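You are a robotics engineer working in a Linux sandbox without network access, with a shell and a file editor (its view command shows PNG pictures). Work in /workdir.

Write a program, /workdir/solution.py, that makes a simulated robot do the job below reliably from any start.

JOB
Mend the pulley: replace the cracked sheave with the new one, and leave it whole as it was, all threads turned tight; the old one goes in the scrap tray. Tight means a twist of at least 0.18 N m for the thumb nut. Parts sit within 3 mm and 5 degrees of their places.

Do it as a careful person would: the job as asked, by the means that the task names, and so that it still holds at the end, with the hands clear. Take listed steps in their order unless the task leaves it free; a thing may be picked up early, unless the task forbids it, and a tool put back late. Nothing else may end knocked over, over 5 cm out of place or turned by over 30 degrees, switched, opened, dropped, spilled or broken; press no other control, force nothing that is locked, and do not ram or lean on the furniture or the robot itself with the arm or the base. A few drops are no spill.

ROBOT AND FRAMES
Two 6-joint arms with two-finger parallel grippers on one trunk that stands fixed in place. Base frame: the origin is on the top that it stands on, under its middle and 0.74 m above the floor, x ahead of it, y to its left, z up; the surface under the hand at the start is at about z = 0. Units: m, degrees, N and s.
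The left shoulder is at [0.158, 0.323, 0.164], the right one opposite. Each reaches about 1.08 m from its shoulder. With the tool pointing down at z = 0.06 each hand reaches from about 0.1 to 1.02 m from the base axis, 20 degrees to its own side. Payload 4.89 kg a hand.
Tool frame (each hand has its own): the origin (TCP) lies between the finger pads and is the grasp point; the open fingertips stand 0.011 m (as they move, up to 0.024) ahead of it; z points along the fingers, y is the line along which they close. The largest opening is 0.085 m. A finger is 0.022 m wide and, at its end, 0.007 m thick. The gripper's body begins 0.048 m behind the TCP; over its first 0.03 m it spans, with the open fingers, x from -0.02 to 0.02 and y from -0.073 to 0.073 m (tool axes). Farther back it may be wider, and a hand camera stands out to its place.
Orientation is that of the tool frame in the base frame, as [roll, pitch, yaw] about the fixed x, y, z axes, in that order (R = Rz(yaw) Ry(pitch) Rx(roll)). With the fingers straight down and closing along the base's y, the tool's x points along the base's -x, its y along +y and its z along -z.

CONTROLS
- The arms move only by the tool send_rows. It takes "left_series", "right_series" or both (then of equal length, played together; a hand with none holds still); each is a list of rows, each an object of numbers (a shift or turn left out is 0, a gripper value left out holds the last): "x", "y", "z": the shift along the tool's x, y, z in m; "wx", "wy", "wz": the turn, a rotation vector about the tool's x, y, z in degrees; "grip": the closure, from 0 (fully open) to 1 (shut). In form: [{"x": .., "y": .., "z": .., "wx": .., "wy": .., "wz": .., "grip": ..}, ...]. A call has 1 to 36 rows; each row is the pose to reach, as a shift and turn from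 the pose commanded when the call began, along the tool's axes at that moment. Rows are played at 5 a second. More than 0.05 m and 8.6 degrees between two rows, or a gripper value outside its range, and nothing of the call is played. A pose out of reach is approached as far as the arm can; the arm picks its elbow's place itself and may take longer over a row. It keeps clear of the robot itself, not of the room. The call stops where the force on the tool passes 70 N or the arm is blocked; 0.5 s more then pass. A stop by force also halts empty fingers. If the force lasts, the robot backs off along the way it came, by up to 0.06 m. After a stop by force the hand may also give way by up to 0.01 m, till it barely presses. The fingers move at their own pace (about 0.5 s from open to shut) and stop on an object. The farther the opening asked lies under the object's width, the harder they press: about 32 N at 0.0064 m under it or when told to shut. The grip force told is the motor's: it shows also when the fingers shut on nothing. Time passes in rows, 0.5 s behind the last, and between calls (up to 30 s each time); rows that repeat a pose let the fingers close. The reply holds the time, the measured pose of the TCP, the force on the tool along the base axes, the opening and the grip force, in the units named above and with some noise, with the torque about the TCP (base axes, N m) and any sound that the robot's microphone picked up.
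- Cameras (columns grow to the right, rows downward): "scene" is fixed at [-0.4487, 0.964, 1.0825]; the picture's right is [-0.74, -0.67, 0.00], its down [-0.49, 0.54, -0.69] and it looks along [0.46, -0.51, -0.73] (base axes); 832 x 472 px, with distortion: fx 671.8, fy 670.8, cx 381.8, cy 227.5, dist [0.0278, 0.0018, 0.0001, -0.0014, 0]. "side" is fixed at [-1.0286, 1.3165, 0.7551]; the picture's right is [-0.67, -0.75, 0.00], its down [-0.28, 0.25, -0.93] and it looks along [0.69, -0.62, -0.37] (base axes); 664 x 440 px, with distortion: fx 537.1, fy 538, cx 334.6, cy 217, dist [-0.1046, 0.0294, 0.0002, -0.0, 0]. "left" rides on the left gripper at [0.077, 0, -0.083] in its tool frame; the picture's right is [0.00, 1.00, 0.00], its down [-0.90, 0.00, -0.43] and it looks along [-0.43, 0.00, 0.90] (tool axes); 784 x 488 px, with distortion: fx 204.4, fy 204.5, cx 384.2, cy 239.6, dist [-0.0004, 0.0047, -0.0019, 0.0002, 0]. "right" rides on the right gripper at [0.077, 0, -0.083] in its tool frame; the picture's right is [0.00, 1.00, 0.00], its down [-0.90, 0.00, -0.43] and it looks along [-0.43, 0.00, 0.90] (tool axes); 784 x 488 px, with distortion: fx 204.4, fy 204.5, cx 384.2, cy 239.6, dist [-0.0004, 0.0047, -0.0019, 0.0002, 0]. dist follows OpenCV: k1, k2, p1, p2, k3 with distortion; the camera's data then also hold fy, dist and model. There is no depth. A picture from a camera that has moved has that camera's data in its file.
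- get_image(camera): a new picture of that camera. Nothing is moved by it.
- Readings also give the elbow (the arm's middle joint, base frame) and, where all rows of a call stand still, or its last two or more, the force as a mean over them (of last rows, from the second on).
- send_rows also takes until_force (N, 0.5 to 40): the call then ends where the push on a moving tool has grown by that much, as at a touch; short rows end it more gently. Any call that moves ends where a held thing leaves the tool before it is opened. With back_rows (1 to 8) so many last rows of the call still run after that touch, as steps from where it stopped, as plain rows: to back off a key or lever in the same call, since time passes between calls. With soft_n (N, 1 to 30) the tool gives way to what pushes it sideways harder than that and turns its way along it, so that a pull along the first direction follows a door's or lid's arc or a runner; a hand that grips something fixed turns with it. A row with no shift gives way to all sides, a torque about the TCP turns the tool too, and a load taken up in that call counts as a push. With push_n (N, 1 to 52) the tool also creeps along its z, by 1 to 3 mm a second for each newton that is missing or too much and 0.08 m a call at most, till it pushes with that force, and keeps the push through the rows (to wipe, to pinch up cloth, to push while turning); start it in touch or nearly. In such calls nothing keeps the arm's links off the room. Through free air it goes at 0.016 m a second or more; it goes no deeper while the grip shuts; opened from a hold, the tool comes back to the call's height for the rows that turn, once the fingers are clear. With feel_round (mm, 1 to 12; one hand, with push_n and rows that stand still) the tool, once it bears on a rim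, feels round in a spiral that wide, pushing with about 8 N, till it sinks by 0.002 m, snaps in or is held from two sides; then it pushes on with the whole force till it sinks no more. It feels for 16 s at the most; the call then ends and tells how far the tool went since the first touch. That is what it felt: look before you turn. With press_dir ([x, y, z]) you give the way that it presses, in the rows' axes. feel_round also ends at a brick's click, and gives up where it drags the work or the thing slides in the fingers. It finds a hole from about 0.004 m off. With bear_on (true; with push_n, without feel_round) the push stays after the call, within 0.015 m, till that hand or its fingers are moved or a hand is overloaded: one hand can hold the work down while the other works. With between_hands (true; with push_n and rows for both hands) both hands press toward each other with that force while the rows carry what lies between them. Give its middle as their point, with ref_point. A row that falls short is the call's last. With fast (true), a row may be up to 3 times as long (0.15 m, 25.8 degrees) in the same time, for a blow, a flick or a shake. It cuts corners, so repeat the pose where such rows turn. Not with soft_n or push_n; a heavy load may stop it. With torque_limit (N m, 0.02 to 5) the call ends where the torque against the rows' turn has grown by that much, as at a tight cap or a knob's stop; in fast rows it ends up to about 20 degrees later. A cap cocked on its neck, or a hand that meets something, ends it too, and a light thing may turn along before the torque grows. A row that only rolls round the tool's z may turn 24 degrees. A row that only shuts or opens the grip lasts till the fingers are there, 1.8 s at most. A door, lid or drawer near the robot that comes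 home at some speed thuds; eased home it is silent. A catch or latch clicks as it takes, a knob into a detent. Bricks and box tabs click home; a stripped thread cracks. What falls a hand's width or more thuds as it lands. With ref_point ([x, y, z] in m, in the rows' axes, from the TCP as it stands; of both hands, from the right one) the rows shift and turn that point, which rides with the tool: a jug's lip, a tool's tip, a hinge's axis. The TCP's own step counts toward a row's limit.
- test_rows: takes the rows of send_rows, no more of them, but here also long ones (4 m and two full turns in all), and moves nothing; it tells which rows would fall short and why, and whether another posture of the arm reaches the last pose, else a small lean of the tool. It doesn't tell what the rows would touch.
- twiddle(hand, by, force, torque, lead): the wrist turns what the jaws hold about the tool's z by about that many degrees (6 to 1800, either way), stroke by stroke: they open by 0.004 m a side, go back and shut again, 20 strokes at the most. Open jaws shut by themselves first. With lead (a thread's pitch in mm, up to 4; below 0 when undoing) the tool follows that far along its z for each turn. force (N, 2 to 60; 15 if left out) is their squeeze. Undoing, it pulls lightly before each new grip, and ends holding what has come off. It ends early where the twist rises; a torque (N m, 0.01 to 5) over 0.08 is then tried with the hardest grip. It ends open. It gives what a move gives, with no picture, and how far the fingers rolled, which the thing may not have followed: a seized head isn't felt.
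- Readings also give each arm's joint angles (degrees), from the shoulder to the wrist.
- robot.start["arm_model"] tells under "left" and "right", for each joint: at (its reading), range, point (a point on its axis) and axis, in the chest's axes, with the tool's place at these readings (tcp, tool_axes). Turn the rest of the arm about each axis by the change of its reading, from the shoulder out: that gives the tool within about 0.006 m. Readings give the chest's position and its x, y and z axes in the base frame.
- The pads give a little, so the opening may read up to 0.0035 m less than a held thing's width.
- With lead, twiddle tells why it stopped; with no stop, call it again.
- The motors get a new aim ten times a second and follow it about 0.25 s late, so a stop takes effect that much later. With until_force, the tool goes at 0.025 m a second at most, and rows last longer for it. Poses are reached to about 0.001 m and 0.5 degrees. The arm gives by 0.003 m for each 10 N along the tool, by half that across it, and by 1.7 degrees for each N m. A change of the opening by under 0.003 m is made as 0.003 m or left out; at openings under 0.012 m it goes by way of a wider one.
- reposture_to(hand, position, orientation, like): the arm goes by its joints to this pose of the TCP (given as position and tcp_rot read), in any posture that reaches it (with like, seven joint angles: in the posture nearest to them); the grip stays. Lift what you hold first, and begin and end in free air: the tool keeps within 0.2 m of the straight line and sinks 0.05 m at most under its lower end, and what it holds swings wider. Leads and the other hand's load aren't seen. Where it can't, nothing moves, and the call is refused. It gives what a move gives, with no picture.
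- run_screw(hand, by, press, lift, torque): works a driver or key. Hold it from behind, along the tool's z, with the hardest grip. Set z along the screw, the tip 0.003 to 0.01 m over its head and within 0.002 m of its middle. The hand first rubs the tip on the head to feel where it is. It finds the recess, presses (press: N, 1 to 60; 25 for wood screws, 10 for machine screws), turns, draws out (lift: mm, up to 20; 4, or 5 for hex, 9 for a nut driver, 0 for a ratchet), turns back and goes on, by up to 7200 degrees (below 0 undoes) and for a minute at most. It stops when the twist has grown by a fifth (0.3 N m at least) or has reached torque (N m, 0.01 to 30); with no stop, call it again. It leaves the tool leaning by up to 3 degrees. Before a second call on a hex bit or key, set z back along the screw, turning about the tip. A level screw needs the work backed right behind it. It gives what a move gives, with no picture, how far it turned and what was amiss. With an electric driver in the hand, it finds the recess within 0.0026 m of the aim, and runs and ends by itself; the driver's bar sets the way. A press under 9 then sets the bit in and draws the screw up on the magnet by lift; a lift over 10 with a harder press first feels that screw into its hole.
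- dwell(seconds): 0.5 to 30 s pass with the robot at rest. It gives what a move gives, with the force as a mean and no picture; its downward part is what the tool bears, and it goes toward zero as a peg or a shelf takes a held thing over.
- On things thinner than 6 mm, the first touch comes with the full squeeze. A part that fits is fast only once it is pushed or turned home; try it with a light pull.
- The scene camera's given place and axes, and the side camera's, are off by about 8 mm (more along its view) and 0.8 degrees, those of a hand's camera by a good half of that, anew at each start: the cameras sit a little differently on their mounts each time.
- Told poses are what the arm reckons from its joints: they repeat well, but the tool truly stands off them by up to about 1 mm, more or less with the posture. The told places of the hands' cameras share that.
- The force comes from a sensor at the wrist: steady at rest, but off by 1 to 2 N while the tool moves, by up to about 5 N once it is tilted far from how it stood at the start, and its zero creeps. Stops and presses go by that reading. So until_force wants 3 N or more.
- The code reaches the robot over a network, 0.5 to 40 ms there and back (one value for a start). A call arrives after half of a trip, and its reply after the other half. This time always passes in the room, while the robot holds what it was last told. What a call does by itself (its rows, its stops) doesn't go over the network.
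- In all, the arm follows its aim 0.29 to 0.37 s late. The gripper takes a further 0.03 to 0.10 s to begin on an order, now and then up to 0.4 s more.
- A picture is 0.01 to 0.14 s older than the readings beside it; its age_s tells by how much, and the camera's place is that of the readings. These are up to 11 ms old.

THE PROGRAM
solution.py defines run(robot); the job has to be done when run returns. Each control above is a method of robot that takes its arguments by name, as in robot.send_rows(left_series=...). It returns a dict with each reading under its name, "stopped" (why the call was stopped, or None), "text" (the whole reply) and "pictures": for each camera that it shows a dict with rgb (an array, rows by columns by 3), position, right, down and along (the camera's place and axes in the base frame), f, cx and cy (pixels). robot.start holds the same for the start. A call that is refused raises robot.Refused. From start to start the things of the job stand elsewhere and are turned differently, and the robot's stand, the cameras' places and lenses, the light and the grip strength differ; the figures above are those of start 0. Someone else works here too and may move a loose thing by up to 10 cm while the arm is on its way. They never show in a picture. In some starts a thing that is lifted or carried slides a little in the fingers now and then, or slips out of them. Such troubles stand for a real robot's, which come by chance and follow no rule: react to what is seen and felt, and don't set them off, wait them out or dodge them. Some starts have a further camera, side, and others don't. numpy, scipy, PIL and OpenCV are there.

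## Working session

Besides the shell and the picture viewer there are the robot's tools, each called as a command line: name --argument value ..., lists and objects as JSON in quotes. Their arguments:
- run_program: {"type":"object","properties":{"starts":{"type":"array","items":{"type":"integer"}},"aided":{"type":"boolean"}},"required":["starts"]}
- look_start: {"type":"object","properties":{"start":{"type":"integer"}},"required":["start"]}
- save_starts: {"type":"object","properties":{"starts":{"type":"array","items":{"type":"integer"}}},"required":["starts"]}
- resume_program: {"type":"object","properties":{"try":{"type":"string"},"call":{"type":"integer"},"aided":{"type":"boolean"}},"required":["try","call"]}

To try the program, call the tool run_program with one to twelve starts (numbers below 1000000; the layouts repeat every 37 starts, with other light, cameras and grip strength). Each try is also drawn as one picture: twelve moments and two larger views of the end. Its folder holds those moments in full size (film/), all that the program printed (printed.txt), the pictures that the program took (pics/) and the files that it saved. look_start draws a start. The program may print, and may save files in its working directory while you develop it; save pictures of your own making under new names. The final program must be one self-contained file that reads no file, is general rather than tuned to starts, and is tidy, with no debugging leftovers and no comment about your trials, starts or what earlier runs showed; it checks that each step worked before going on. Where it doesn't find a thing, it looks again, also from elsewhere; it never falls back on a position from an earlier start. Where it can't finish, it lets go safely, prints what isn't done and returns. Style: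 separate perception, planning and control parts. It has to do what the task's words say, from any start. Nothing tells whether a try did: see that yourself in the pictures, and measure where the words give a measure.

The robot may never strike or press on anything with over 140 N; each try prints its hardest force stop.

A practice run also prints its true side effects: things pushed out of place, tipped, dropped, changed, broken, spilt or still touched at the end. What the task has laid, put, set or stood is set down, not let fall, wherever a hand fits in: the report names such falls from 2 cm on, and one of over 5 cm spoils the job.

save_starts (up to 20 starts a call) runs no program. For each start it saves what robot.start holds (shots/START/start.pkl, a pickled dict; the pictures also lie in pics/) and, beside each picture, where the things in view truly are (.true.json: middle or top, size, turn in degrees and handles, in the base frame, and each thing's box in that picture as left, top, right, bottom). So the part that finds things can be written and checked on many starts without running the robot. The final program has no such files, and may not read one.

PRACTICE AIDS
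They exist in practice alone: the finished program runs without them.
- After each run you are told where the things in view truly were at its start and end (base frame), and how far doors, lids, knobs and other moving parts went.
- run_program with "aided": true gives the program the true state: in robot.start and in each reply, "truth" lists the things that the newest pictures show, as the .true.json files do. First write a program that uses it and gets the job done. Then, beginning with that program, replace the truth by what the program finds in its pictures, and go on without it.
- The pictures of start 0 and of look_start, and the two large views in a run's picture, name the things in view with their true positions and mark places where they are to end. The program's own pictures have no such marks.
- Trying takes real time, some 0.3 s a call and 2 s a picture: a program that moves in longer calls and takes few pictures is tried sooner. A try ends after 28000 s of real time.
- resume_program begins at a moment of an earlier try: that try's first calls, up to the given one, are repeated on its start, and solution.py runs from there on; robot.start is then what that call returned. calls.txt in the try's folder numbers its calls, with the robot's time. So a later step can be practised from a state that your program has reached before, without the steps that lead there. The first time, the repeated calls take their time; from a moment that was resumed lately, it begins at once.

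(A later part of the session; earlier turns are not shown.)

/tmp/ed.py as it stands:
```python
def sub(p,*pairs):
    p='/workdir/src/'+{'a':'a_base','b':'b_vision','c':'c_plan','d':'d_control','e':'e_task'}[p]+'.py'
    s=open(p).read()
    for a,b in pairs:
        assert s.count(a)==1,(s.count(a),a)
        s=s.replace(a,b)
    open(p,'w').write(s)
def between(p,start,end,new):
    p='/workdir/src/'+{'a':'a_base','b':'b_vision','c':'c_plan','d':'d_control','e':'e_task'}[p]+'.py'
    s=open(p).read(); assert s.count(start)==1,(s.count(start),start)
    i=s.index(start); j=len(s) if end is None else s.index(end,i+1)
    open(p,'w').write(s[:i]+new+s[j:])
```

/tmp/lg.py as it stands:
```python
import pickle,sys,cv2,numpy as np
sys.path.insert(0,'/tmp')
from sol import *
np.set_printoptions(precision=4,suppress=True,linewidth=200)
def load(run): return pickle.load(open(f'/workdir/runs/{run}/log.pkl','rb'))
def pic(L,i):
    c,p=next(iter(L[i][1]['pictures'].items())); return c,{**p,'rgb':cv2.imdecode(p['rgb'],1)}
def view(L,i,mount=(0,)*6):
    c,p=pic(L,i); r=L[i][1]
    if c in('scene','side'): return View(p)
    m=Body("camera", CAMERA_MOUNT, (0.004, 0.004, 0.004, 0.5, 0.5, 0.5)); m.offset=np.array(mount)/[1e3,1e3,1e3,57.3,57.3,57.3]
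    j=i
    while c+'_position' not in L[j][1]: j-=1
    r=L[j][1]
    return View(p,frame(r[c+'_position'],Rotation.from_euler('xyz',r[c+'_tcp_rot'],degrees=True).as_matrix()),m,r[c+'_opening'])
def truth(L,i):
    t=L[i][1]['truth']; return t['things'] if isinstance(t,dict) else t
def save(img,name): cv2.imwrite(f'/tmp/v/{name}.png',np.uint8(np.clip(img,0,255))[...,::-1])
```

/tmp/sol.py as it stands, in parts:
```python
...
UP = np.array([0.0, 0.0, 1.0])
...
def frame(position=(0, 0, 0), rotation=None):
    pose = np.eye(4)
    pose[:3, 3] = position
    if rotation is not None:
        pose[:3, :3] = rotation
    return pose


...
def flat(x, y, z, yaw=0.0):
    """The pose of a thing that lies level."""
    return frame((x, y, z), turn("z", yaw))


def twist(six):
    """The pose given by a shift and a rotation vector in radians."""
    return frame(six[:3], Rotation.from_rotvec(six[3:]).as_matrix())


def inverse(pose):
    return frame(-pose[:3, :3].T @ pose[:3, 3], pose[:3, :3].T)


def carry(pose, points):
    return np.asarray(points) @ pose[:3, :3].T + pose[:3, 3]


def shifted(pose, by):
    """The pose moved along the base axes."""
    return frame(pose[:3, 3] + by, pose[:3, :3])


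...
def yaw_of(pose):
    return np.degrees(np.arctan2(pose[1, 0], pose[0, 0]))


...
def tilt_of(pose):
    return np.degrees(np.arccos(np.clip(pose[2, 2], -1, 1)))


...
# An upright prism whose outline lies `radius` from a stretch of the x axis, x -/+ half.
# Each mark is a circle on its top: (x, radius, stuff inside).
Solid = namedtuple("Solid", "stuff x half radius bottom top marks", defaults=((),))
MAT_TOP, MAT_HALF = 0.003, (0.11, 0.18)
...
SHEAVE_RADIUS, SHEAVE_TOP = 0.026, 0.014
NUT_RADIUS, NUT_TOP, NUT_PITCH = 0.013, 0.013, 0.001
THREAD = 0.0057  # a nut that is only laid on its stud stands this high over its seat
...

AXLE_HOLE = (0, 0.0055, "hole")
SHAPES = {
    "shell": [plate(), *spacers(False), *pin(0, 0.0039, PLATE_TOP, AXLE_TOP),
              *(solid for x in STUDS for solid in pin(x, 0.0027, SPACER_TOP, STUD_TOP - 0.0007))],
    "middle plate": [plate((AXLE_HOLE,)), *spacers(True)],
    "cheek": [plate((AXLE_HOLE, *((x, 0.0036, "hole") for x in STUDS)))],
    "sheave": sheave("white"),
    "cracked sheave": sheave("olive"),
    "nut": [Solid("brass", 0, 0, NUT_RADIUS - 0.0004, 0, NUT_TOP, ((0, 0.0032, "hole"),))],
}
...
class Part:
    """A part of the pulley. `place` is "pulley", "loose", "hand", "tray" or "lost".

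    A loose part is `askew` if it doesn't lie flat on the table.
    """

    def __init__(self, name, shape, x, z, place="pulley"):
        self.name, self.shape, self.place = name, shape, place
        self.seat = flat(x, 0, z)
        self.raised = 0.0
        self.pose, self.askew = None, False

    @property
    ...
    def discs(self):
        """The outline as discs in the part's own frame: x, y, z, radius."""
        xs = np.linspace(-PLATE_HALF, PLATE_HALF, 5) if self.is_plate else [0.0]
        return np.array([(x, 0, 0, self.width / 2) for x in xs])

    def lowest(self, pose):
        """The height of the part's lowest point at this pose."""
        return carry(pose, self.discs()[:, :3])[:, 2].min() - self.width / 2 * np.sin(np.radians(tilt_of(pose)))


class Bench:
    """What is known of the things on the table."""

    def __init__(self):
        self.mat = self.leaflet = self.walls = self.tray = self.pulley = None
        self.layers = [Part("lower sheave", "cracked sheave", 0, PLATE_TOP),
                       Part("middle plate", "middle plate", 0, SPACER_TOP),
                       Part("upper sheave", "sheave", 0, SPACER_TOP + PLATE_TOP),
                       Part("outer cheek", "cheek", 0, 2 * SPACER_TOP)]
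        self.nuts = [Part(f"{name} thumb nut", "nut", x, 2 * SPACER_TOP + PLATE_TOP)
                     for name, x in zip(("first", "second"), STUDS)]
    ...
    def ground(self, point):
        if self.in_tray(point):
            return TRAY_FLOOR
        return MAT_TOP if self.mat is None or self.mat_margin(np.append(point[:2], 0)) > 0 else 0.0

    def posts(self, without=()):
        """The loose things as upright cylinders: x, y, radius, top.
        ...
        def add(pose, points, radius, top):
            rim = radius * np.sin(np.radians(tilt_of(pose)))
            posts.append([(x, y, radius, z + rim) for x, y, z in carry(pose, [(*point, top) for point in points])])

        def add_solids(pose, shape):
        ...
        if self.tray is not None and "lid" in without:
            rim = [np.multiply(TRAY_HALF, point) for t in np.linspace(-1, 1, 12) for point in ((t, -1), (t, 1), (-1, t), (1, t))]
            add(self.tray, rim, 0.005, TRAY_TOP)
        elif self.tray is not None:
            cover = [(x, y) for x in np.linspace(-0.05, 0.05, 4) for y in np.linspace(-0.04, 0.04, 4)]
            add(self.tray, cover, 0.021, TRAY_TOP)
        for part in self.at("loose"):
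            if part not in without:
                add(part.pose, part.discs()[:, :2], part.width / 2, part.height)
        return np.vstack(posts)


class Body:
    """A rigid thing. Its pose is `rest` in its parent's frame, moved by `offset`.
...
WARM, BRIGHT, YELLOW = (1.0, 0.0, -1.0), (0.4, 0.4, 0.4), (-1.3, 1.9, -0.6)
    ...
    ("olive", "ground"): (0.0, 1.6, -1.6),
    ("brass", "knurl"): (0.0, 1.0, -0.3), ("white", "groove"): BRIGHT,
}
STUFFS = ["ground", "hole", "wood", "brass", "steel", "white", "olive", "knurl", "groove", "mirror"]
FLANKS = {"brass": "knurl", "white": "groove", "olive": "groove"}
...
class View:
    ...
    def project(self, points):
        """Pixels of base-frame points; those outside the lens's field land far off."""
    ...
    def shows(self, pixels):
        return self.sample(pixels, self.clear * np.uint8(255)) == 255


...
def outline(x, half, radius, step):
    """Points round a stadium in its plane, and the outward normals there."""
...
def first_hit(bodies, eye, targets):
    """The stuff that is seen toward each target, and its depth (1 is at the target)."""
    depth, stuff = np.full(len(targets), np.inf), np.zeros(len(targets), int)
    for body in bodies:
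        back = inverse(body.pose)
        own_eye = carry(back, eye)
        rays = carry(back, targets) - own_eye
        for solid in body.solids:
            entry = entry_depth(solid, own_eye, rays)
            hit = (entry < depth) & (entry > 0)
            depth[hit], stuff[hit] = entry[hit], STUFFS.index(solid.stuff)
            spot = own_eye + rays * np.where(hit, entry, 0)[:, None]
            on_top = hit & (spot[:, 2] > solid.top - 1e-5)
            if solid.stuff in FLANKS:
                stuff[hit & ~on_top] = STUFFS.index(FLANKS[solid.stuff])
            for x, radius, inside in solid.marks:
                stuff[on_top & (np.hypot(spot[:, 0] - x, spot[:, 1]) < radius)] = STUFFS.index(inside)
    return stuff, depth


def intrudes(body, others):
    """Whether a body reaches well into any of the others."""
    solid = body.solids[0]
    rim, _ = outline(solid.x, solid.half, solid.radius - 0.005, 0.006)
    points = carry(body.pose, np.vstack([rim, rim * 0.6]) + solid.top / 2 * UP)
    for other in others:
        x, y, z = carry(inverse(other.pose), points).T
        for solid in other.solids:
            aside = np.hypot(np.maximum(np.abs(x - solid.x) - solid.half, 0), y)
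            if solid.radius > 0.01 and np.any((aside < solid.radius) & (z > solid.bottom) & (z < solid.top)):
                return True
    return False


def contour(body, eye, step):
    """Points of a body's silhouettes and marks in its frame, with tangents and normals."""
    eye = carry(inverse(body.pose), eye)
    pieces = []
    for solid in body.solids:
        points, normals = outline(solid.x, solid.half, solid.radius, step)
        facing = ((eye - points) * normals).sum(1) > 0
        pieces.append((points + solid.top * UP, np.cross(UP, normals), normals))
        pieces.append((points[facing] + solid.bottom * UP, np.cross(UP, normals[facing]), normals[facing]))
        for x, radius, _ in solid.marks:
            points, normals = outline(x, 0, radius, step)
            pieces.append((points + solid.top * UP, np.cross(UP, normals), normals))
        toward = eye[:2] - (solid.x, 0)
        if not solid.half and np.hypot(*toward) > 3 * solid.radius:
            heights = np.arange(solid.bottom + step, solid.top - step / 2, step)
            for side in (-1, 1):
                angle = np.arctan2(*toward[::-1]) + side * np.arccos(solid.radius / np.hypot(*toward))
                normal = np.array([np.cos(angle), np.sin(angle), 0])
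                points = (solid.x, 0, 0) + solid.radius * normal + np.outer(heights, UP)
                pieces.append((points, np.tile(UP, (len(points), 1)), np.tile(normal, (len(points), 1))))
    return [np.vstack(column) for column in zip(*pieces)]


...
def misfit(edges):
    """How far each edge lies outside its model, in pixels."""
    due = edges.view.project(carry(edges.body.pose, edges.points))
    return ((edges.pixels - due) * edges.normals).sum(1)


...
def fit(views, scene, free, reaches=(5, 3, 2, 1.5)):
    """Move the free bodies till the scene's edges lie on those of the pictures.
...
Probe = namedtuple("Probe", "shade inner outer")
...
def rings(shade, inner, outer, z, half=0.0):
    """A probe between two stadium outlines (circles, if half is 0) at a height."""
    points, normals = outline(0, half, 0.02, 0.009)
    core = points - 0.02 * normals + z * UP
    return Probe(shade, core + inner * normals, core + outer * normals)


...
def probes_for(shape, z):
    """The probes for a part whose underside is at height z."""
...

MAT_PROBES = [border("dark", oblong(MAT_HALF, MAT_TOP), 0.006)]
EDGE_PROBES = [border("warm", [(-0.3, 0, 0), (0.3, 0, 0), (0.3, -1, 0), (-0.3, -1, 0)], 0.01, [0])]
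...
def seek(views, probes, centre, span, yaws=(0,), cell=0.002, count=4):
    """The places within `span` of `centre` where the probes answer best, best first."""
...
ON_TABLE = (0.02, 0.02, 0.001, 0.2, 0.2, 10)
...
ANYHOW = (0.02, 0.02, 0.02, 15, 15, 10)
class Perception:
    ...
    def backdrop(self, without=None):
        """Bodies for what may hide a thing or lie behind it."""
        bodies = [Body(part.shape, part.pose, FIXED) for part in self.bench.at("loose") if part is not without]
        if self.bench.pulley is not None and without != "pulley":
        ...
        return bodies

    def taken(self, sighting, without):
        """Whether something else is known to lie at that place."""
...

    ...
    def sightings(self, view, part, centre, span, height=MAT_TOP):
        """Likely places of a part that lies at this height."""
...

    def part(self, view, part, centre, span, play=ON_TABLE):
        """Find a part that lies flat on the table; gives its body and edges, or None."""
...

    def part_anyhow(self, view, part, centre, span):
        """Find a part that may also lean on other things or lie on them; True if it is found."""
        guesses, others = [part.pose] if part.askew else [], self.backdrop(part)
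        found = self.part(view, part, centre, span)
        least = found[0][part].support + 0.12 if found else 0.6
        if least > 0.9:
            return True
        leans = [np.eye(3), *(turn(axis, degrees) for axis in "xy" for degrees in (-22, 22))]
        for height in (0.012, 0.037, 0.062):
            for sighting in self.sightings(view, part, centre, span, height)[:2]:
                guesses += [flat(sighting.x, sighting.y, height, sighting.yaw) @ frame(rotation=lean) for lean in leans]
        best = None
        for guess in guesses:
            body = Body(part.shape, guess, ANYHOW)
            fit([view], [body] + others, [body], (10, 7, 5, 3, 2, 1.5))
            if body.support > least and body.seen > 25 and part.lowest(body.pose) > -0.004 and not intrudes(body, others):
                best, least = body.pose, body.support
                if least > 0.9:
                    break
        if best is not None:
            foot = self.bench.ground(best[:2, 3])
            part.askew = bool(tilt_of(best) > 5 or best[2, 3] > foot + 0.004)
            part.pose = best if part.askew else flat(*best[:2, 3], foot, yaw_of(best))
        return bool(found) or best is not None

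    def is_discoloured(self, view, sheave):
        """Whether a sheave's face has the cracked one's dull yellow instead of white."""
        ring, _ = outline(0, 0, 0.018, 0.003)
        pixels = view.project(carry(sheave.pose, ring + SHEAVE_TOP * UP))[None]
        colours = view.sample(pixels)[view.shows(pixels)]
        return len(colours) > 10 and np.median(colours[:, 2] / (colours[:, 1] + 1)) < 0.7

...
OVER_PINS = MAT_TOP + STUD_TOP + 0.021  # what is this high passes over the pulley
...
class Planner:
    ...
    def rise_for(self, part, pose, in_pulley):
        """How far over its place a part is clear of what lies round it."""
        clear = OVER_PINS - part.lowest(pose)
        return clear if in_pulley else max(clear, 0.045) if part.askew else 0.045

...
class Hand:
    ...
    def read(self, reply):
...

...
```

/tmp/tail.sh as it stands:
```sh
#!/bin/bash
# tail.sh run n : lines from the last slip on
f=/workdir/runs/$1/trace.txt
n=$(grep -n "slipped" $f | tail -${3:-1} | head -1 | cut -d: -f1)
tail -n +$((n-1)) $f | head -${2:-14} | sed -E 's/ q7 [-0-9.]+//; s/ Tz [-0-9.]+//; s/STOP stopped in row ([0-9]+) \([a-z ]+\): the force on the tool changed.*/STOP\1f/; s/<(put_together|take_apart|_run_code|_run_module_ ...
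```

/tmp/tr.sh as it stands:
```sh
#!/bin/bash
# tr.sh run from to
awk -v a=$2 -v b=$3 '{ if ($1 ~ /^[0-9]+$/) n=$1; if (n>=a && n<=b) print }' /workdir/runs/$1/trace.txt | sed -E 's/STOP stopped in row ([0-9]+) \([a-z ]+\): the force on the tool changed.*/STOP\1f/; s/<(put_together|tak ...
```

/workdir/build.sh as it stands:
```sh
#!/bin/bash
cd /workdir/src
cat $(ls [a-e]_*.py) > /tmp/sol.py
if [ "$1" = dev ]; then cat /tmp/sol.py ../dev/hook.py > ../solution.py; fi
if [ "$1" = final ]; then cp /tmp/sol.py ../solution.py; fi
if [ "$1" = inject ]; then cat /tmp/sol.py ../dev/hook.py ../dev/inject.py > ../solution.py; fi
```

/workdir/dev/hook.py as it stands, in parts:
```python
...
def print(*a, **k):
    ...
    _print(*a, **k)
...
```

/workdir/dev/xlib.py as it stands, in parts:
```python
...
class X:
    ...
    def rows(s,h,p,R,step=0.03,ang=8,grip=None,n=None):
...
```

```bash
cd /workdir; for s in 20 24 35 26 31 33 34; do echo == $s; bash /tmp/tail.sh 021_start$s 22 1 230 | grep -v "go<travel\|open_to\|come_up\|go<slide" | head -12; done
```

```text
== 20
## Mishap: the outer cheek slipped from the fingers.
128 PIC right look<view_of<inspect<find_part
 sightings outer cheek [(0.468,0.314,0.136,43.85),(0.456,0.302,0.118,53.85),(0.424,0.334,0.126,88.85)]
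 part None None
 ANYHOW outer cheek False False [0.308 0.17 0.004] tilt 0 | true [([0.298,0.135,0.031],68)]
130 PIC right look<view_of<overviews<find_part
 sightings outer cheek [(0.535,0.31,0.128,48.85),(0.526,0.284,0.08,78.85),(0.447,0.298,0.146,48.85)]
132 PIC right look<view_of<inspect<find_part
 sightings outer cheek [(0.516,0.282,0.076,73.85),(0.501,0.31,0.128,48.85),(0.443,0.296,0.112,48.85)]
 part None None
 ANYHOW outer cheek False False [0.308 0.17 0.004] tilt 0 | true [([0.298,0.135,0.031],68)]
134 PIC right look<view_of<inspect<find_part
== 24
## Mishap: the middle plate slipped from the fingers.
234 PIC right look<view_of<fell_home<find_part
 pulley None None
236 PIC right look<view_of<inspect<find_part
 sightings middle plate [(0.688,0.26,0.093,54.984),(0.545,0.272,0.113,54.984),(0.475,0.272,0.073,19.984)]
 part None None
 ANYHOW middle plate True True [0.257 0.095 0.027] tilt 31 | true [([0.258,0.095,0.028],31)]
## Stopped: the middle plate is out of reach. Not done: put the pulley together with the new sheave; turn the thumb nuts tight; leave the pulley in its place and check it.
== 35
## Mishap: the outer cheek slipped from the fingers.
117 PIC right look<view_of<fell_home<find_part
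 pulley None None
119 PIC right look<view_of<inspect<find_part
 sightings outer cheek [(0.465,0.281,0.106,103.352),(0.438,0.285,0.148,8.352),(0.434,0.263,0.096,138.352)]
 part None None
 ANYHOW outer cheek False False [0.293 0.136 0.004] tilt 0 | true [([0.267,0.143,0.029],60)]
121 PIC right look<view_of<overviews<find_part
 sightings outer cheek [(0.487,0.279,0.14,53.352),(0.409,0.273,0.16,28.352),(0.397,0.257,0.146,58.352)]
123 PIC right look<view_of<overviews<find_part
 sightings outer cheek [(0.504,0.262,0.102,123.352),(0.449,0.256,0.158,58.352),(0.446,0.318,-0.102,-1.648)]
125 PIC right look<view_of<inspect<find_part
== 26
## Mishap: the first thumb nut slipped from the fingers.
387 PIC right look<view_of<fell_home<find_part
 pulley [ 0.2717 0.1739 0.0032 55.0746] shell 0.82/39 e(-0.6 0.7 0.7 0.1); middl 0.75/4 e(-1.3 -0.1 0.2 0.1); sheav 0.00/0 e(-1.3 0.8 0.2); cheek 1.00/148 e(-1.0 0.8 0.2 0.3); sheav 0.00/0 e(-0.3 -0.1 0.2); nut 0.05/61 e(-61.7 -4.
389 PIC right look<view_of<inspect<find_part
 sightings first thumb nut [(0.57,0.204,0.224,108.2),(0.449,0.206,0.204,108.2),(0.433,0.22,0.14,108.2)]
 part None None
 ANYHOW first thumb nut False False [0.236 0.164 0.006] tilt 0 | true [([0.203,0.216,0.016],90),([0.307,0.141,0.016],90)]
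391 PIC right look<view_of<overviews<find_part
 sightings first thumb nut [(0.518,0.206,0.21,108.2),(0.469,0.236,0.126,108.2),(0.374,0.316,0.244,108.2)]
393 PIC right look<view_of<inspect<find_part
 sightings first thumb nut [(0.53,0.206,0.21,108.2),(0.401,0.272,0.114,108.2),(0.379,0.318,0.246,108.2)]
 part None None
== 31
## Mishap: the second thumb nut slipped from the fingers.
373 PIC right look<view_of<inspect<find_part
 sightings second thumb nut [(0.939,0.4,0.161,110.6),(0.552,0.302,0.121,110.6),(0.552,0.328,0.125,110.6)]
 part [ 0.3988 0.1623 0.0027 110.6002] nut 0.90/60 e(-0.2 1.3 -0.3 tilt180)
 ANYHOW second thumb nut True False [0.399 0.162 0.009] tilt 0 | true [([0.399,0.161,0.01],180)]
375 PIC right look<reach_for<take
 sightings second thumb nut [(0.959,0.399,0.162,110.6),(0.549,0.325,0.126,110.6),(0.521,0.287,0.112,110.6)]
 part [ 0.3976 0.1633 0.0029 110.6002] nut 0.79/62 e(-1.4 2.3 -0.1 tilt180)
 ANYHOW second thumb nut True False [0.398 0.163 0.009] tilt 0 | true [([0.399,0.161,0.01],180)]
377 r lower<come_down<take 12 t664 [0.3976,0.1638,0.0284] F [0.5,0.0,0.3] op 0.0444 
378 r shut_on<grasp<take 1 t665 [0.3976,0.1638,0.0285] F [0.49,0.2,0.71] op 0.0259 
382 PIC right look<line_up<fit_in
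== 33
## Mishap: the lower sheave slipped from the fingers.
194 PIC right look<view_of<fell_home<find_part
 pulley [ 0.3261 0.1633 0.0033 95.4875] shell 0.96/161 e(1.2 0.7 0.8 -0.5); crack 0.52/94 e(1.3 1.1 0.3)
196 PIC right look<view_of<inspect<find_part
 sightings lower sheave [(0.477,0.33,0.119,95.9),(0.469,0.31,0.207,95.9)]
 part None None
 ANYHOW lower sheave False False [0.326 0.163 0.007] tilt 0 | true [([0.325,0.162,0.019],0)]
198 PIC right look<view_of<overviews<find_part
 sightings lower sheave [(0.44,0.31,0.207,95.9),(0.4,0.154,0.045,95.9),(0.367,0.336,0.209,95.9)]
200 PIC right look<view_of<overviews<find_part
 sightings lower sheave [(0.446,0.306,0.206,95.9),(0.408,0.152,0.044,95.9),(0.386,0.178,0.128,95.9)]
203 PIC right look<view_of<overviews<find_part
== 34
## Mishap: the lower sheave slipped from the fingers.
184 PIC right look<view_of<fell_home<find_part
 pulley [ 0.3453 0.106 0.0032 72.8117] shell 0.94/161 e(0.3 -0.4 0.7 -0.2); crack 0.59/91 e(0.6 0.1 0.2)
186 PIC right look<view_of<inspect<find_part
 sightings lower sheave [(0.511,0.333,0.063,72.7),(0.43,0.345,0.151,72.7),(0.424,0.373,0.143,72.7)]
 part None None
 ANYHOW lower sheave False False [0.345 0.105 0.007] tilt 0 | true [([0.345,0.106,0.019],0)]
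188 PIC right look<view_of<overviews<find_part
 sightings lower sheave [(0.455,0.345,0.151,72.7),(0.423,0.331,0.063,72.7),(0.41,0.257,-0.081,72.7)]
190 PIC right look<view_of<overviews<find_part
 sightings lower sheave [(0.443,0.346,0.152,72.7),(0.424,0.258,-0.082,72.7),(0.408,0.266,0.242,72.7)]
193 PIC right look<view_of<overviews<find_part
```

```bash
cd /tmp && cat > /tmp/a1.py <<'E'
from lg import *
ims=[]
for run,i in (('021_start20',128),('021_start35',119),('021_start24',236),('021_start26',389),('021_start26',393),('021_start34',184)):
    L=load(run); a=pic(L,i)[1]['rgb']; ims.append(cv2.resize(a[40:340,200:560],None,fx=1.45,fy=1.45,interpolation=cv2.INTER_CUBIC))
save(np.vstack([np.hstack(ims[:3]),np.hstack(ims[3:])]),'a')
E
python3 a1.py; bash /tmp/tr.sh 021_start31 382 420 170 | grep -v "roll_to\|open_to" | sed -E 's/  +/ /g; s/ q7 [-0-9.]+//' | head -34
```

```text
382 PIC right look<line_up<fit_in
 in_hand nut 0.66/50 e(-0.8 3.2 -1.7 tilt180) [ 0.5 0.3 -0.6 -0. -0.3 0. ]
 pulley [ 0.3128 0.0721 0.0031 97.0402] shell 0.79/38 e(-0.7 0.5 0.5 0.0); middl 0.62/8 e(-0.3 0.2 0.1 -0.9); sheav 0.00/0 e(-0.2 0.2 0.1); cheek 0.70/27 e(-0.4 0.4 
383 r go<travel<hover<fit_in 1 t672 [0.3076,0.1167,0.1199] F [0.6,0.3,-0.5] Tz -0.01 op 0.0259 
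384 r go<slide<fit_in 2 t673 [0.3074,0.1175,0.1021] F [0.2,0.2,-0.2] Tz 0.01 op 0.0259 
385 r lower<push_down<fit_in 8 t675 [0.3075,0.1177,0.0963] F [-0.2,0.1,1.3] Tz 0.01 op 0.0259 STOP8f
386 r lower<push_down<fit_in 6 t677 [0.3077,0.1173,0.0954] F [0.0,0.6,0.3] Tz 0.01 op 0.0259 STOP6f
387 r lower<push_down<fit_in 5 t679 [0.3077,0.1176,0.0949] F [0.5,-1.4,13.7] Tz 0.0 op 0.0259 
389 r go<slide<rise<fit_in 2 t682 [0.3068,0.1177,0.1163] F [0.4,0.2,-0.4] Tz 0.0 op 0.0441 
390 r go<travel<hover<reach_for 1 t683 [0.3068,0.1175,0.117] F [0.0,0.1,-0.7] Tz 0.0 op 0.0441 
391 PIC right look<reach_for<run_down
 pulley [ 0.313 0.0721 0.003 96.9614] shell 0.69/32 e(-0.5 0.4 0.6 -0.0); middl 0.75/8 e(-0.2 0.2 0.0 -0.9); sheav 0.00/0 e(0.0 0.1 0.0); cheek 1.00/91 e(-0.2 0.2 
392 r go<slide<come_down<run_down 1 t684 [0.3076,0.1178,0.1171] F [0.3,0.1,-0.2] Tz -0.01 op 0.0441 
393 r lower<come_down<run_down 7 t686 [0.3073,0.1178,0.0918] F [0.1,0.4,0.1] Tz 0.0 op 0.0441 
395 r shut_on<grasp<run_down 1 t690 [0.3078,0.1176,0.0921] F [0.38,-0.18,1.15] Tz 0.0 op 0.0231 
399 r shut_on<grasp<run_down 1 t700 [0.3074,0.118,0.0907] F [1.13,-0.28,0.07] Tz 0.0 op 0.0262 
403 r shut_on<grasp<run_down 1 t712 [0.3069,0.1189,0.0905] F [-0.09,1.3,0.03] Tz -0.01 op 0.0056 
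## Mishap: the fingers didn't shut on the second thumb nut.
405 r come_up<back_off 1 t714 [0.3073,0.1179,0.1] F [0.2,0.2,-0.4] Tz -0.02 op 0.0178 
406 r come_up<back_off 1 t714 [0.307,0.1178,0.1094] F [0.4,-0.2,-0.5] Tz 0.0 op 0.0178 
407 r come_up<back_off 1 t715 [0.307,0.1176,0.1199] F [0.4,-0.3,-0.7] Tz 0.0 op 0.0178 
408 r go<travel<hover<reach_for 16 t719 [0.3073,0.1177,0.1195] F [0.1,-0.4,-0.1] Tz -0.01 op 0.0441 
409 PIC right look<reach_for<run_down
 pulley [ 0.3141 0.0722 0.0031 105.0741] shell 0.00/0 e(-0.2 1.0 0.7 0.1); middl 0.00/0 e(-0.9 1.2 0.1 -0.9); sheav 0.00/0 e(-0.9 1.2 0.1); cheek 0.96/228 e(-0.3 
410 r go<slide<come_down<run_down 2 t721 [0.3024,0.1166,0.1193] F [0.7,-0.1,0.2] Tz -0.01 op 0.0441 
411 r lower<come_down<run_down 8 t723 [0.3023,0.1169,0.0896] F [0.3,0.2,0.3] Tz -0.01 op 0.0441 
413 r shut_on<grasp<run_down 1 t726 [0.3024,0.1166,0.0901] F [0.55,-0.48,0.18] Tz 0.01 op 0.0056 
## Mishap: the fingers didn't shut on the second thumb nut.
415 r come_up<back_off 1 t728 [0.3022,0.1168,0.0999] F [0.6,0.2,-0.4] Tz -0.01 op 0.0178 
416 r come_up<back_off 1 t729 [0.3022,0.1165,0.1099] F [0.3,-0.3,0.0] Tz -0.02 op 0.0178 
417 r go<travel<hover<reach_for 15 t732 [0.302,0.1167,0.1187] F [0.3,0.0,-0.4] Tz -0.01 op 0.0441 
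418 PIC right look<reach_for<run_down
 pulley [ 0.3136 0.0732 0.0032 105.5231] shell 0.00/0 e(-0.9 1.0 0.7 0.5); middl 0.00/0 e(-0.4 1.2 0.2 -0.5); sheav 0.00/0 e(-0.4 1.2 0.2); cheek 0.96/230 e(-0.8 
419 r go<slide<come_down<run_down 1 t734 [0.302,0.1175,0.1188] F [-0.1,-0.3,-0.3] Tz -0.01 op 0.0441 
```

View /tmp/v/a.png

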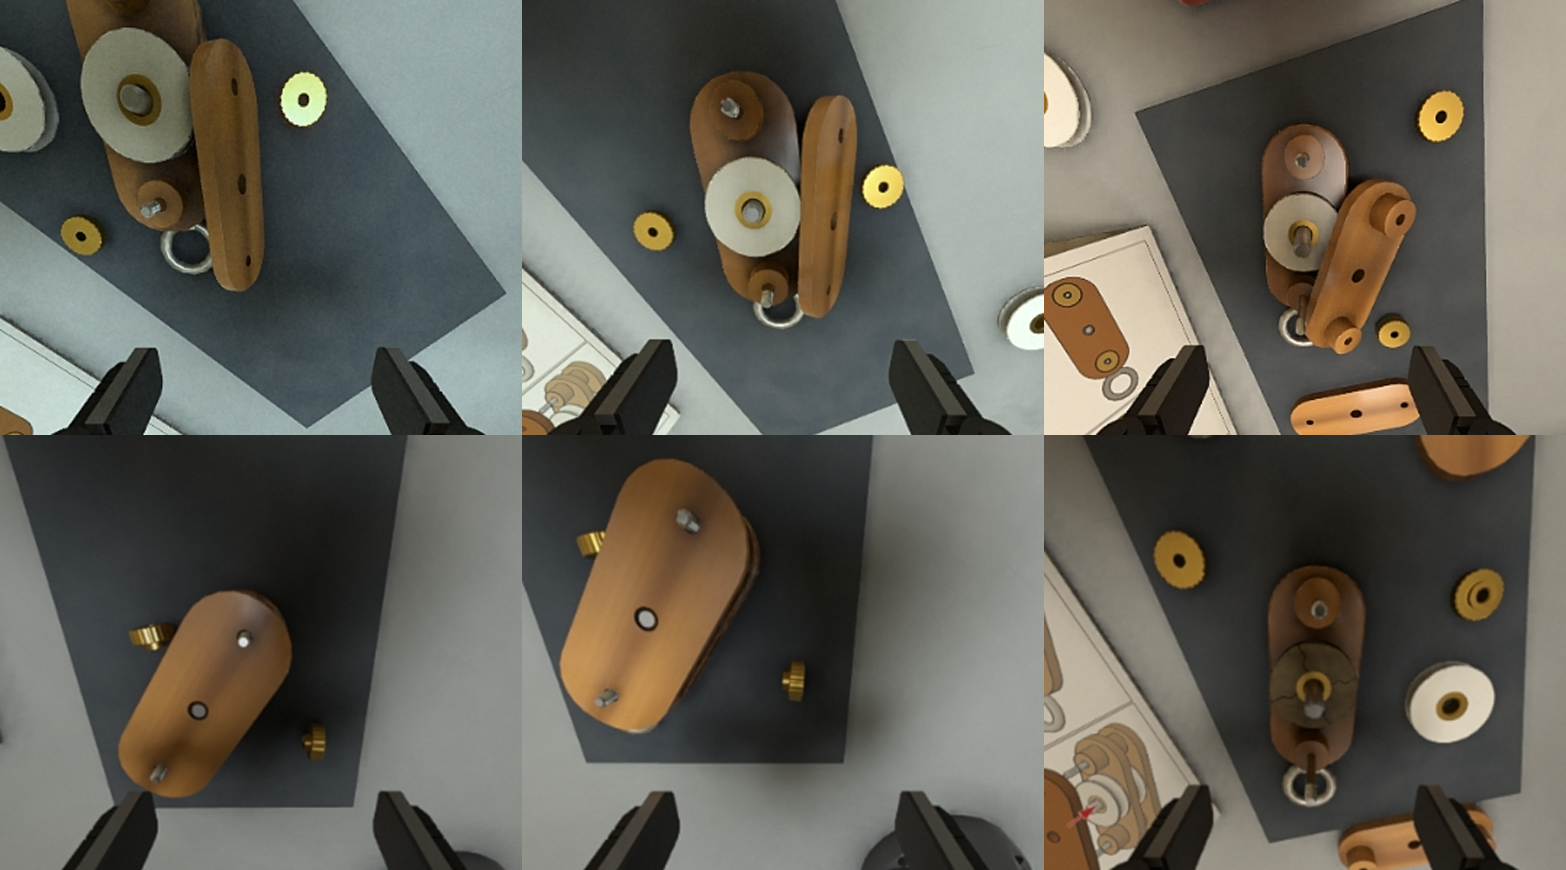

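```bash
cd /tmp && cat > /tmp/drops.py <<'E'
from lg import *
import re,glob,collections
N={'new sheave':'sheave','upper sheave':'sheave','lower sheave':'cracked sheave','first thumb nut':'thumb nut','second thumb nut':'thumb nut'}
out=collections.defaultdict(list)
for d in sorted(sum((glob.glob(f'/workdir/runs/{p}_start*') for p in sys.argv[1:]),[])):
    run=d.split('/')[-1]; L=load(run); lines=open(d+'/trace.txt').read().split('\n')
    for k,l in enumerate(lines):
        m=re.match(r'## Mishap: the (.*) slipped',l)
        if not m: continue
        last=lines[k-1].split(); n=int(last[0]); name=N.get(m.group(1),m.group(1)); h='left' if last[1]=='l' else 'right'; pos=np.array(L[n][1][h+'_position'])
        i=next((j for j in range(n,len(L)) if L[j][0]=='get_image'),None)
        if i is None: continue
        c=[t for t in truth(L,i) if t['name']==name]
        if not c: out[name].append('?'); continue
        t=min(c,key=lambda t:np.linalg.norm(np.array(t['centre'][:2])-pos[:2]))
        out[name].append('%s%d/z%d(%s:%d)'%('*' if 'inj' not in str(L[n][1]['stopped']) and 'left the' in str(L[n][1]['stopped']) and L[n][1][h+'_opening']<.02 else '',t['tilt'],t['foot_top_z'][0]*1000,run.split('t')[-1],i) if t['tilt'] else 'z%d'%(t['foot_top_z'][0]*1000))
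for k,v in out.items(): print(k,len(v),' '.join(v))
E
python3 drops.py 021; cat > /tmp/a1.py <<'E'
from lg import *
L=load('021_start26'); ims=[]
for i,(x,y) in ((389,(304,178)),(389,(417,253)),(393,(387,210))):
    a=pic(L,i)[1]['rgb']; ims.append(cv2.resize(a[y-25:y+25,x-25:x+25],None,fx=7,fy=7,interpolation=cv2.INTER_CUBIC))
a=pic(load('021_start34'),184)[1]['rgb']; ims.append(cv2.resize(a[150-25:175,500-25:525],None,fx=7,fy=7,interpolation=cv2.INTER_CUBIC))
save(np.hstack(ims),'a')
E
python3 a1.py
```

```text
sheave 18 z0 z36 z3 z3 z3 z3 z3 z3 z36 11/z1(31:158) z3 z3 z0 180/z3(33:152) z3 z36 z3 z3
thumb nut 14 z66 z3 z3 z3 90/z-2(26:343) z3 90/z-1(26:387) z66 z60 180/z3(31:364) 180/z3(31:373) 180/z3(34:117) z66 z3
outer cheek 14 68/z3(20:128) z51 169/z1(23:137) 180/z3(23:151) 180/z3(23:307) z3 z3 z3 z51 z51 z3 60/z3(35:117) 6/z3(51:285) z51
middle plate 15 z27 z27 z27 3/z0(23:270) z17 z17 7/z3(24:211) z0 *31/z3(24:234) z0 z27 z17 z17 2/z12(51:210) 3/z12(51:220)
cracked sheave 8 z12 144/z-1(26:166) 180/z3(26:186) 180/z3(26:195) z12 z12 z12 z12
```

View /tmp/v/a.png

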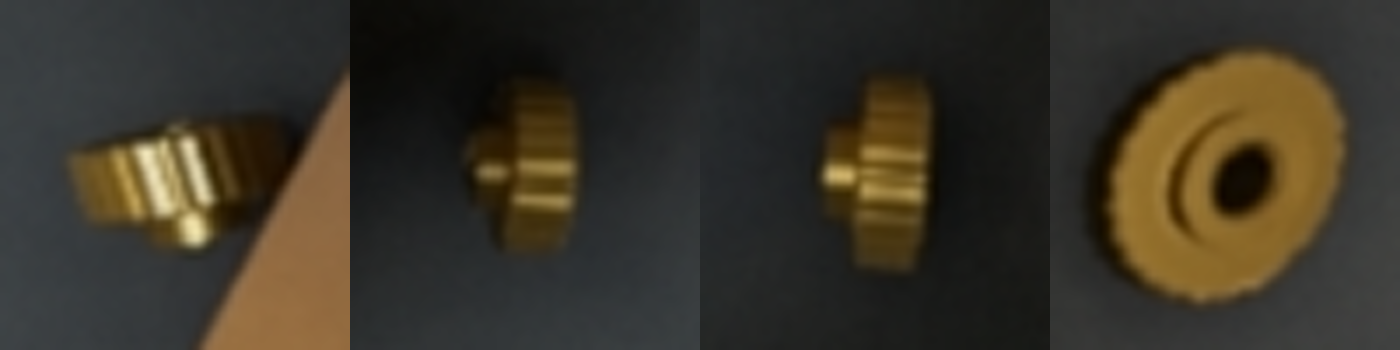

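```bash
cd /tmp && cat > /tmp/a1.py <<'E'
from lg import *
import re
def mount(run):
    m=re.search(r'calibrate True \[(.*?)\]',open(f'/workdir/runs/{run}/trace.txt').read()); return [float(x) for x in m.group(1).split()]
def crop(run,i,name,R,S=380,flip=None):
    L=load(run); v=view(L,i,mount(run)); c=[t for t in truth(L,i) if t['name']==name and (flip is None or (t['tilt']>90)==flip)][0]
    x,y=np.int32(v.project(np.array(c['centre']))); a=cv2.copyMakeBorder(pic(L,i)[1]['rgb'],R,R,R,R,0)
    return cv2.resize(a[y:y+2*R,x:x+2*R],(S,S),interpolation=cv2.INTER_CUBIC)
if __name__=='__main__':
    save(np.hstack([crop('021_start23',151,'outer cheek',95),crop('021_start23',22,'outer cheek',95),crop('021_start33',152,'sheave',45,flip=True),crop('021_start26',186,'cracked sheave',45)]),'a')
E
python3 a1.py
```

```text
Traceback (most recent call last):
  File "/tmp/a1.py", line 10, in <module>
    save(np.hstack([crop('021_start23',151,'outer cheek',95),crop('021_start23',22,'outer cheek',95),crop('021_start33',152,'sheave',45,flip=True),crop('021_start26',186,'cracked sheave',45)]),'a')
                                                             ~~~~^^^^^^^^^^^^^^^^^^^^^^^^^^^^^^^^^^^
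  File "/tmp/a1.py", line 6, in crop
    L=load(run); v=view(L,i,mount(run)); c=[t for t in truth(L,i) if t['name']==name and (flip is None or (t['tilt']>90)==flip)][0]
                   ~~~~^^^^^^^^^^^^^^^^
  File "/tmp/lg.py", line 9, in view
    c,p=pic(L,i); r=L[i][1]
        ~~~^^^^^
  File "/tmp/lg.py", line 7, in pic
    c,p=next(iter(L[i][1]['pictures'].items())); return c,{**p,'rgb':cv2.imdecode(p['rgb'],1)}
        ~~~~^^^^^^^^^^^^^^^^^^^^^^^^^^^^^^^^^^^
StopIteration
```

View /tmp/v/a.png

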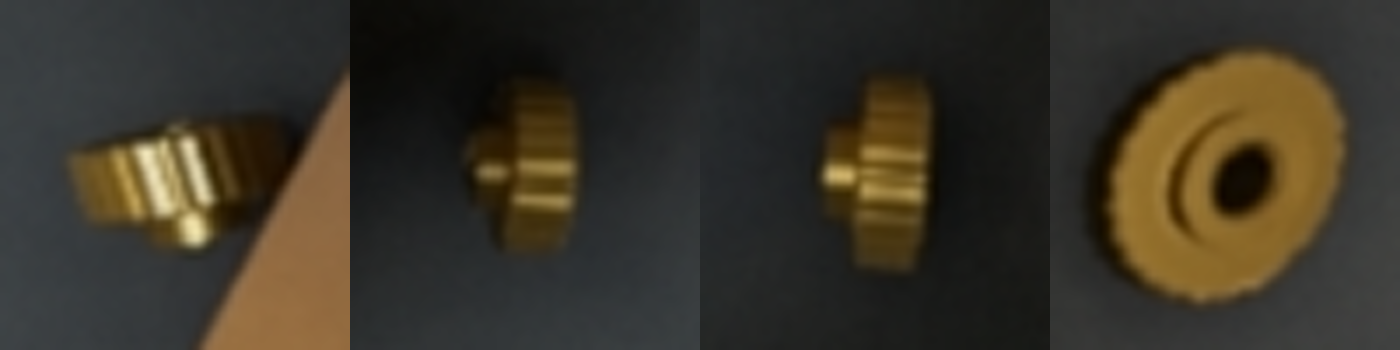

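```bash
cd /tmp && sed -i "s/crop('021_start23',22,'outer cheek',95)/crop('021_start26',389,'outer cheek',115)/" a1.py && cp a1.py crop.py && python3 a1.py
```

```text
(no output)
```

View /tmp/v/a.png

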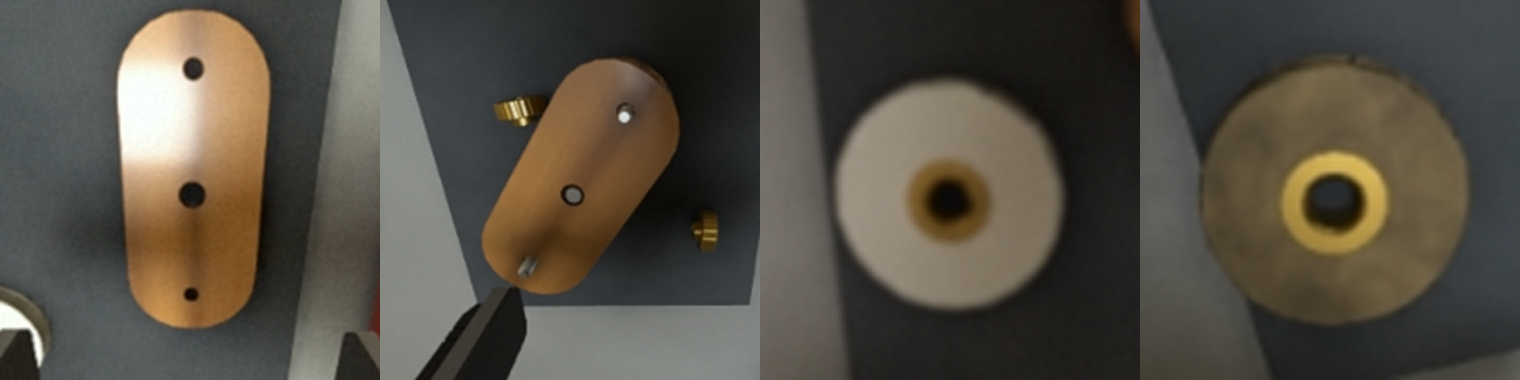

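```bash
cd /tmp && cat > /tmp/e3.py <<'E'
from ed import *
sub('a',
('''# Each mark is a circle on its top: (x, radius, stuff inside).''','''# Each mark is a circle on its faces: (x, radius, stuff inside).'''),
('''NUT_RADIUS, NUT_TOP, NUT_PITCH = 0.013, 0.013, 0.001''','''NUT_RADIUS, NUT_TOP, NUT_HUB, NUT_PITCH = 0.013, 0.013, 0.0045, 0.001'''),
('''AXLE_HOLE = (0, 0.0055, "hole")''','''AXLE_HOLE, NUT_BORE = (0, 0.0055, "hole"), (0, 0.0032, "hole")'''),
('''    "nut": [Solid("brass", 0, 0, NUT_RADIUS - 0.0004, 0, NUT_TOP, ((0, 0.0032, "hole"),))],''',
'''    "nut": [Solid("brass", 0, 0, NUT_RADIUS - 0.0004, NUT_HUB, NUT_TOP, (NUT_BORE,)),
            Solid("brass", 0, 0, 0.0063, 0, NUT_HUB, (NUT_BORE,))],'''),
('''    A loose part is `askew` if it doesn't lie flat on the table.
''','''    It is `fallen` from a slip till a hand has set it down again, and `askew` if it is loose
    and doesn't lie flat and upright on the table. A nut is `threaded` unless it only lies on its stud.
'''),
('''        self.pose, self.askew = None, False
''','''        self.pose = None
        self.fallen, self.askew, self.threaded = False, False, shape == "nut"
'''))
between('a','    def lowest(self, pose):','\n\nclass Bench','''    def upset(self, axis, degrees):
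        """The part's own frame turned about a level line through its middle."""
        middle = frame(self.height / 2 * UP)
        return middle @ twist(np.append(np.zeros(3), np.radians(degrees) * np.asarray(axis))) @ inverse(middle)

    def heights(self, pose):
        """How low and how high the part reaches at this pose."""
        lean = np.sin(np.radians(tilt_of(pose)))
        heights = [carry(pose, (solid.x + side * solid.half, 0, z))[2] + rim * solid.radius * lean
                   for solid in SHAPES[self.shape] for z in (solid.bottom, solid.top) for side in (-1, 1) for rim in (-1, 1)]
        return min(heights), max(heights)
''')
sub('a',
('''            rim = radius * np.sin(np.radians(tilt_of(pose)))
            posts.append([(x, y, radius, z + rim) for x, y, z in carry(pose, [(*point, top) for point in points])])
''','''            posts.append([(*carry(pose, (x, y, 0))[:2], radius, pose[2, 3] + top) for x, y in points])
'''),
('''                add(part.pose, part.discs()[:, :2], part.width / 2, part.height)
''','''                add(part.pose, part.discs()[:, :2], part.width / 2, part.heights(part.pose)[1] - part.pose[2, 3])
'''))
sub('b',
('''    ("brass", "knurl"): (0.0, 1.0, -0.3), ("white", "groove"): BRIGHT,''','''    ("brass", "knurl"): (0.0, 1.0, -0.3), ("knurl", "ground"): WARM, ("white", "groove"): BRIGHT,'''),
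('''            on_top = hit & (spot[:, 2] > solid.top - 1e-5)
            if solid.stuff in FLANKS:
                stuff[hit & ~on_top] = STUFFS.index(FLANKS[solid.stuff])
            for x, radius, inside in solid.marks:
                stuff[on_top & (''','''            on_face = hit & ((spot[:, 2] > solid.top - 1e-5) | (spot[:, 2] < solid.bottom + 1e-5))
            if solid.stuff in FLANKS:
                stuff[hit & ~on_face] = STUFFS.index(FLANKS[solid.stuff])
            for x, radius, inside in solid.marks:
                stuff[on_face & ('''),
('''        pieces.append((points + solid.top * UP, np.cross(UP, normals), normals))
        pieces.append((points[facing] + solid.bottom * UP, np.cross(UP, normals[facing]), normals[facing]))
        for x, radius, _ in solid.marks:
            points, normals = outline(x, 0, radius, step)
            pieces.append((points + solid.top * UP, np.cross(UP, normals), normals))
''','''        for z, side in ((solid.top, 1), (solid.bottom, -1)):
            in_sight = side * (eye[2] - z) > 0
            seen = facing | in_sight
            pieces.append((points[seen] + z * UP, np.cross(UP, normals[seen]), normals[seen] + side * UP))
            for x, radius, _ in solid.marks * bool(in_sight):
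                ring, outward = outline(x, 0, radius, step)
                pieces.append((ring + z * UP, np.cross(UP, outward), outward))
'''),
('''    points = carry(body.pose, np.vstack([rim, rim * 0.6]) + solid.top / 2 * UP)''','''    points = carry(body.pose, np.vstack([rim, rim * 0.6]) + (solid.bottom + solid.top) / 2 * UP)'''),
('''MAT_PROBES = [''','''def on_edge(part):
    """The pose of a part that stands on its edge on the mat, leaning unless it is a nut; and its probes."""
    pose = part.upset((1, 0, 0), 90 if part.shape == "nut" else 62)
    pose = shifted(pose, (MAT_TOP - part.heights(pose)[0]) * UP)
    if part.shape == "nut":
        return pose, [rings("warm", 0.002, 0.019, MAT_TOP + NUT_RADIUS)]
    posed = [(probe.shade, carry(pose, probe.inner), carry(pose, probe.outer)) for probe in probes_for(part.shape, 0)]
    for _, *both in posed:
        for points in both:
            points[:, 2] = np.round(points[:, 2] / 0.005) * 0.005
    return pose, [Probe(*probe) for probe in posed]


MAT_PROBES = ['''))
between('b','    def part_anyhow(self','    def is_discoloured','''    def guesses(self, view, part, centre, span):
        """Poses from which to fit a part that may lie anyhow, the likelier ones first."""
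        if part.askew:
            yield part.pose
        leans = [np.eye(4), *(part.upset(axis, degrees) for axis in np.eye(3)[:2] for degrees in (-22, 22))]
        for height in (MAT_TOP, 0.015, 0.037, 0.062):
            for sighting in self.sightings(view, part, centre, span, height)[:2]:
                yield from (flat(sighting.x, sighting.y, height, sighting.yaw) @ lean for lean in leans)
        pose, probes = on_edge(part)
        yaws, turns = ((0,), range(0, 360, 30)) if part.shape == "nut" else (range(0, 360, 5), (0,))
        for sighting in seek([view], probes, centre, span, yaws, count=5):
            if sighting.score > 0.25 and not self.taken(sighting, part):
                yield from (flat(sighting.x, sighting.y, 0, sighting.yaw + yaw) @ pose for yaw in turns)

    def part_anyhow(self, view, part, centre, span):
        """Find a part that may also lean on other things, lie on them or be upset; True if it is found."""
        others, guesses = self.backdrop(part), list(self.guesses(view, part, centre, span)) if part.askew else None
        found = self.part(view, part, centre, span)
        if found and found[0][part].support > 0.78 and not part.fallen:
            return True

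        def fitted(guess):
            body = Body(part.shape, guess, ANYHOW)
            fit([view], [body] + others, [body], (10, 7, 5, 3, 2, 1.5))
            sound = body.seen > 25 and part.heights(body.pose)[0] > -0.004 and not intrudes(body, others)
            return body.support * sound, body.pose

        support, pose = (found[0][part].support + 0.1, None) if found else (0.6, None)
        for guess in guesses or self.guesses(view, part, centre, span):
            if support < 0.9:
                support, pose = max((support, pose), fitted(guess), key=lambda fit: fit[0])
        if pose is not None:
            foot = self.bench.ground(pose[:2, 3])
            part.askew = bool(tilt_of(pose) > 5 or pose[2, 3] > foot + 0.004)
            part.pose = pose if part.askew else flat(*pose[:2, 3], foot, yaw_of(pose))
        return bool(found) or pose is not None

''')
sub('c',('clear = OVER_PINS - part.lowest(pose)','clear = OVER_PINS - part.heights(pose)[0]'))
E
python3 e3.py && cd /workdir && cp /tmp/sol.py /tmp/sol_old.py && ./build.sh && cd /tmp && cat > reg.py <<'E'
# regression of the nut fits on logged pictures: old against new model
import sys,glob,re,importlib
from lg import *
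import sol_old, sol as new
from crop import mount
def cases(pats):
    for d in sorted(sum((glob.glob(f'/workdir/runs/{p}_start*') for p in pats),[])):
        run=d.split('/')[-1]; L=load(run); m=mount(run)
        for i,(n,r) in enumerate(L):
            if n=='get_image' and 'right' in r['pictures'] and i>25: yield run,L,i,m
if __name__=='__main__':
  rng=np.random.default_rng(0); rows=[]
  for run,L,i,m in cases(['021','020']):
    T=truth(L,i); v=None
    for t in T:
        if t['name']=='thumb nut' and t['foot_top_z'][0]<.005 and t['tilt'] in (0,180):
            v=v or view(L,i,m); c=np.array(t['centre'])
            d=np.linalg.norm(v.pose[:3,3]-c); px=v.project(c)
            ob=np.degrees(np.arccos((v.pose[2,3]-c[2])/d))
            if d>.2 or ob>42 or not v.shows((px+np.array([(x,y) for x in(-14,14) for y in(-14,14)]))[None]).all(): continue
            if any(np.linalg.norm(np.array(o['centre'][:2])-c[:2])<.07 and o['name'] in('outer cheek','middle plate','pulley shell') for o in T): continue
            g=flat(*(c[:2]+rng.normal(0,.001,2)),t['foot_top_z'][0]); row=[t['tilt'],ob]
            for M,guess in ((sol_old,g),(new,g),(new,g@Part('n','nut',0,0).upset((1,0,0),180))):
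                b=M.Body('nut',guess,ON_TABLE); e=M.fit([v],[b],[b],(6,4,2.5,1.5))
                mid=carry(b.pose,(0,0,.0065)); r=misfit(e[0]); sc=np.mean(e[0].weights*np.exp(-.5*(r/.4)**2))
                row+=[*(mid[:2]-c[:2])*1e3,(mid[2]-.0065-t['foot_top_z'][0])*1e3,b.support,sc]
            rows.append(row)
  R=np.array(rows); np.save('R.npy',R); U=R[R[:,0]==0]; print(len(U),len(R)-len(U))
  for k,n in enumerate(('old','new','flipped')):
    A=U[:,2+5*k:7+5*k]; print(n,'xy rms',np.sqrt((A[:,:2]**2).sum(1).mean()).round(2),'z',A[:,2].mean().round(2),A[:,2].std().round(2),'support',np.percentile(A[:,3],[0,5,50]).round(2))
  for n,X in (('upright',U),('flipped',R[R[:,0]==180])):
    print(n,'support up-flip',np.percentile(X[:,10]-X[:,15],[0,2,10,50,90,100]).round(2),'score',np.percentile(X[:,11]-X[:,16],[0,2,10,50,90,100]).round(2))
E
python3 reg.py
```

```text
Traceback (most recent call last):
  File "/tmp/reg.py", line 21, in <module>
    if any(np.linalg.norm(np.array(o['centre'][:2])-c[:2])<.07 and o['name'] in('outer cheek','middle plate','pulley shell') for o in T): continue
       ~~~^^^^^^^^^^^^^^^^^^^^^^^^^^^^^^^^^^^^^^^^^^^^^^^^^^^^^^^^^^^^^^^^^^^^^^^^^^^^^^^^^^^^^^^^^^^^^^^^^^^^^^^^^^^^^^^^^^^^^^^^^^^^^^
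  File "/tmp/reg.py", line 21, in <genexpr>
    if any(np.linalg.norm(np.array(o['centre'][:2])-c[:2])<.07 and o['name'] in('outer cheek','middle plate','pulley shell') for o in T): continue
                                   ~^^^^^^^^^^
KeyError: 'centre'
```

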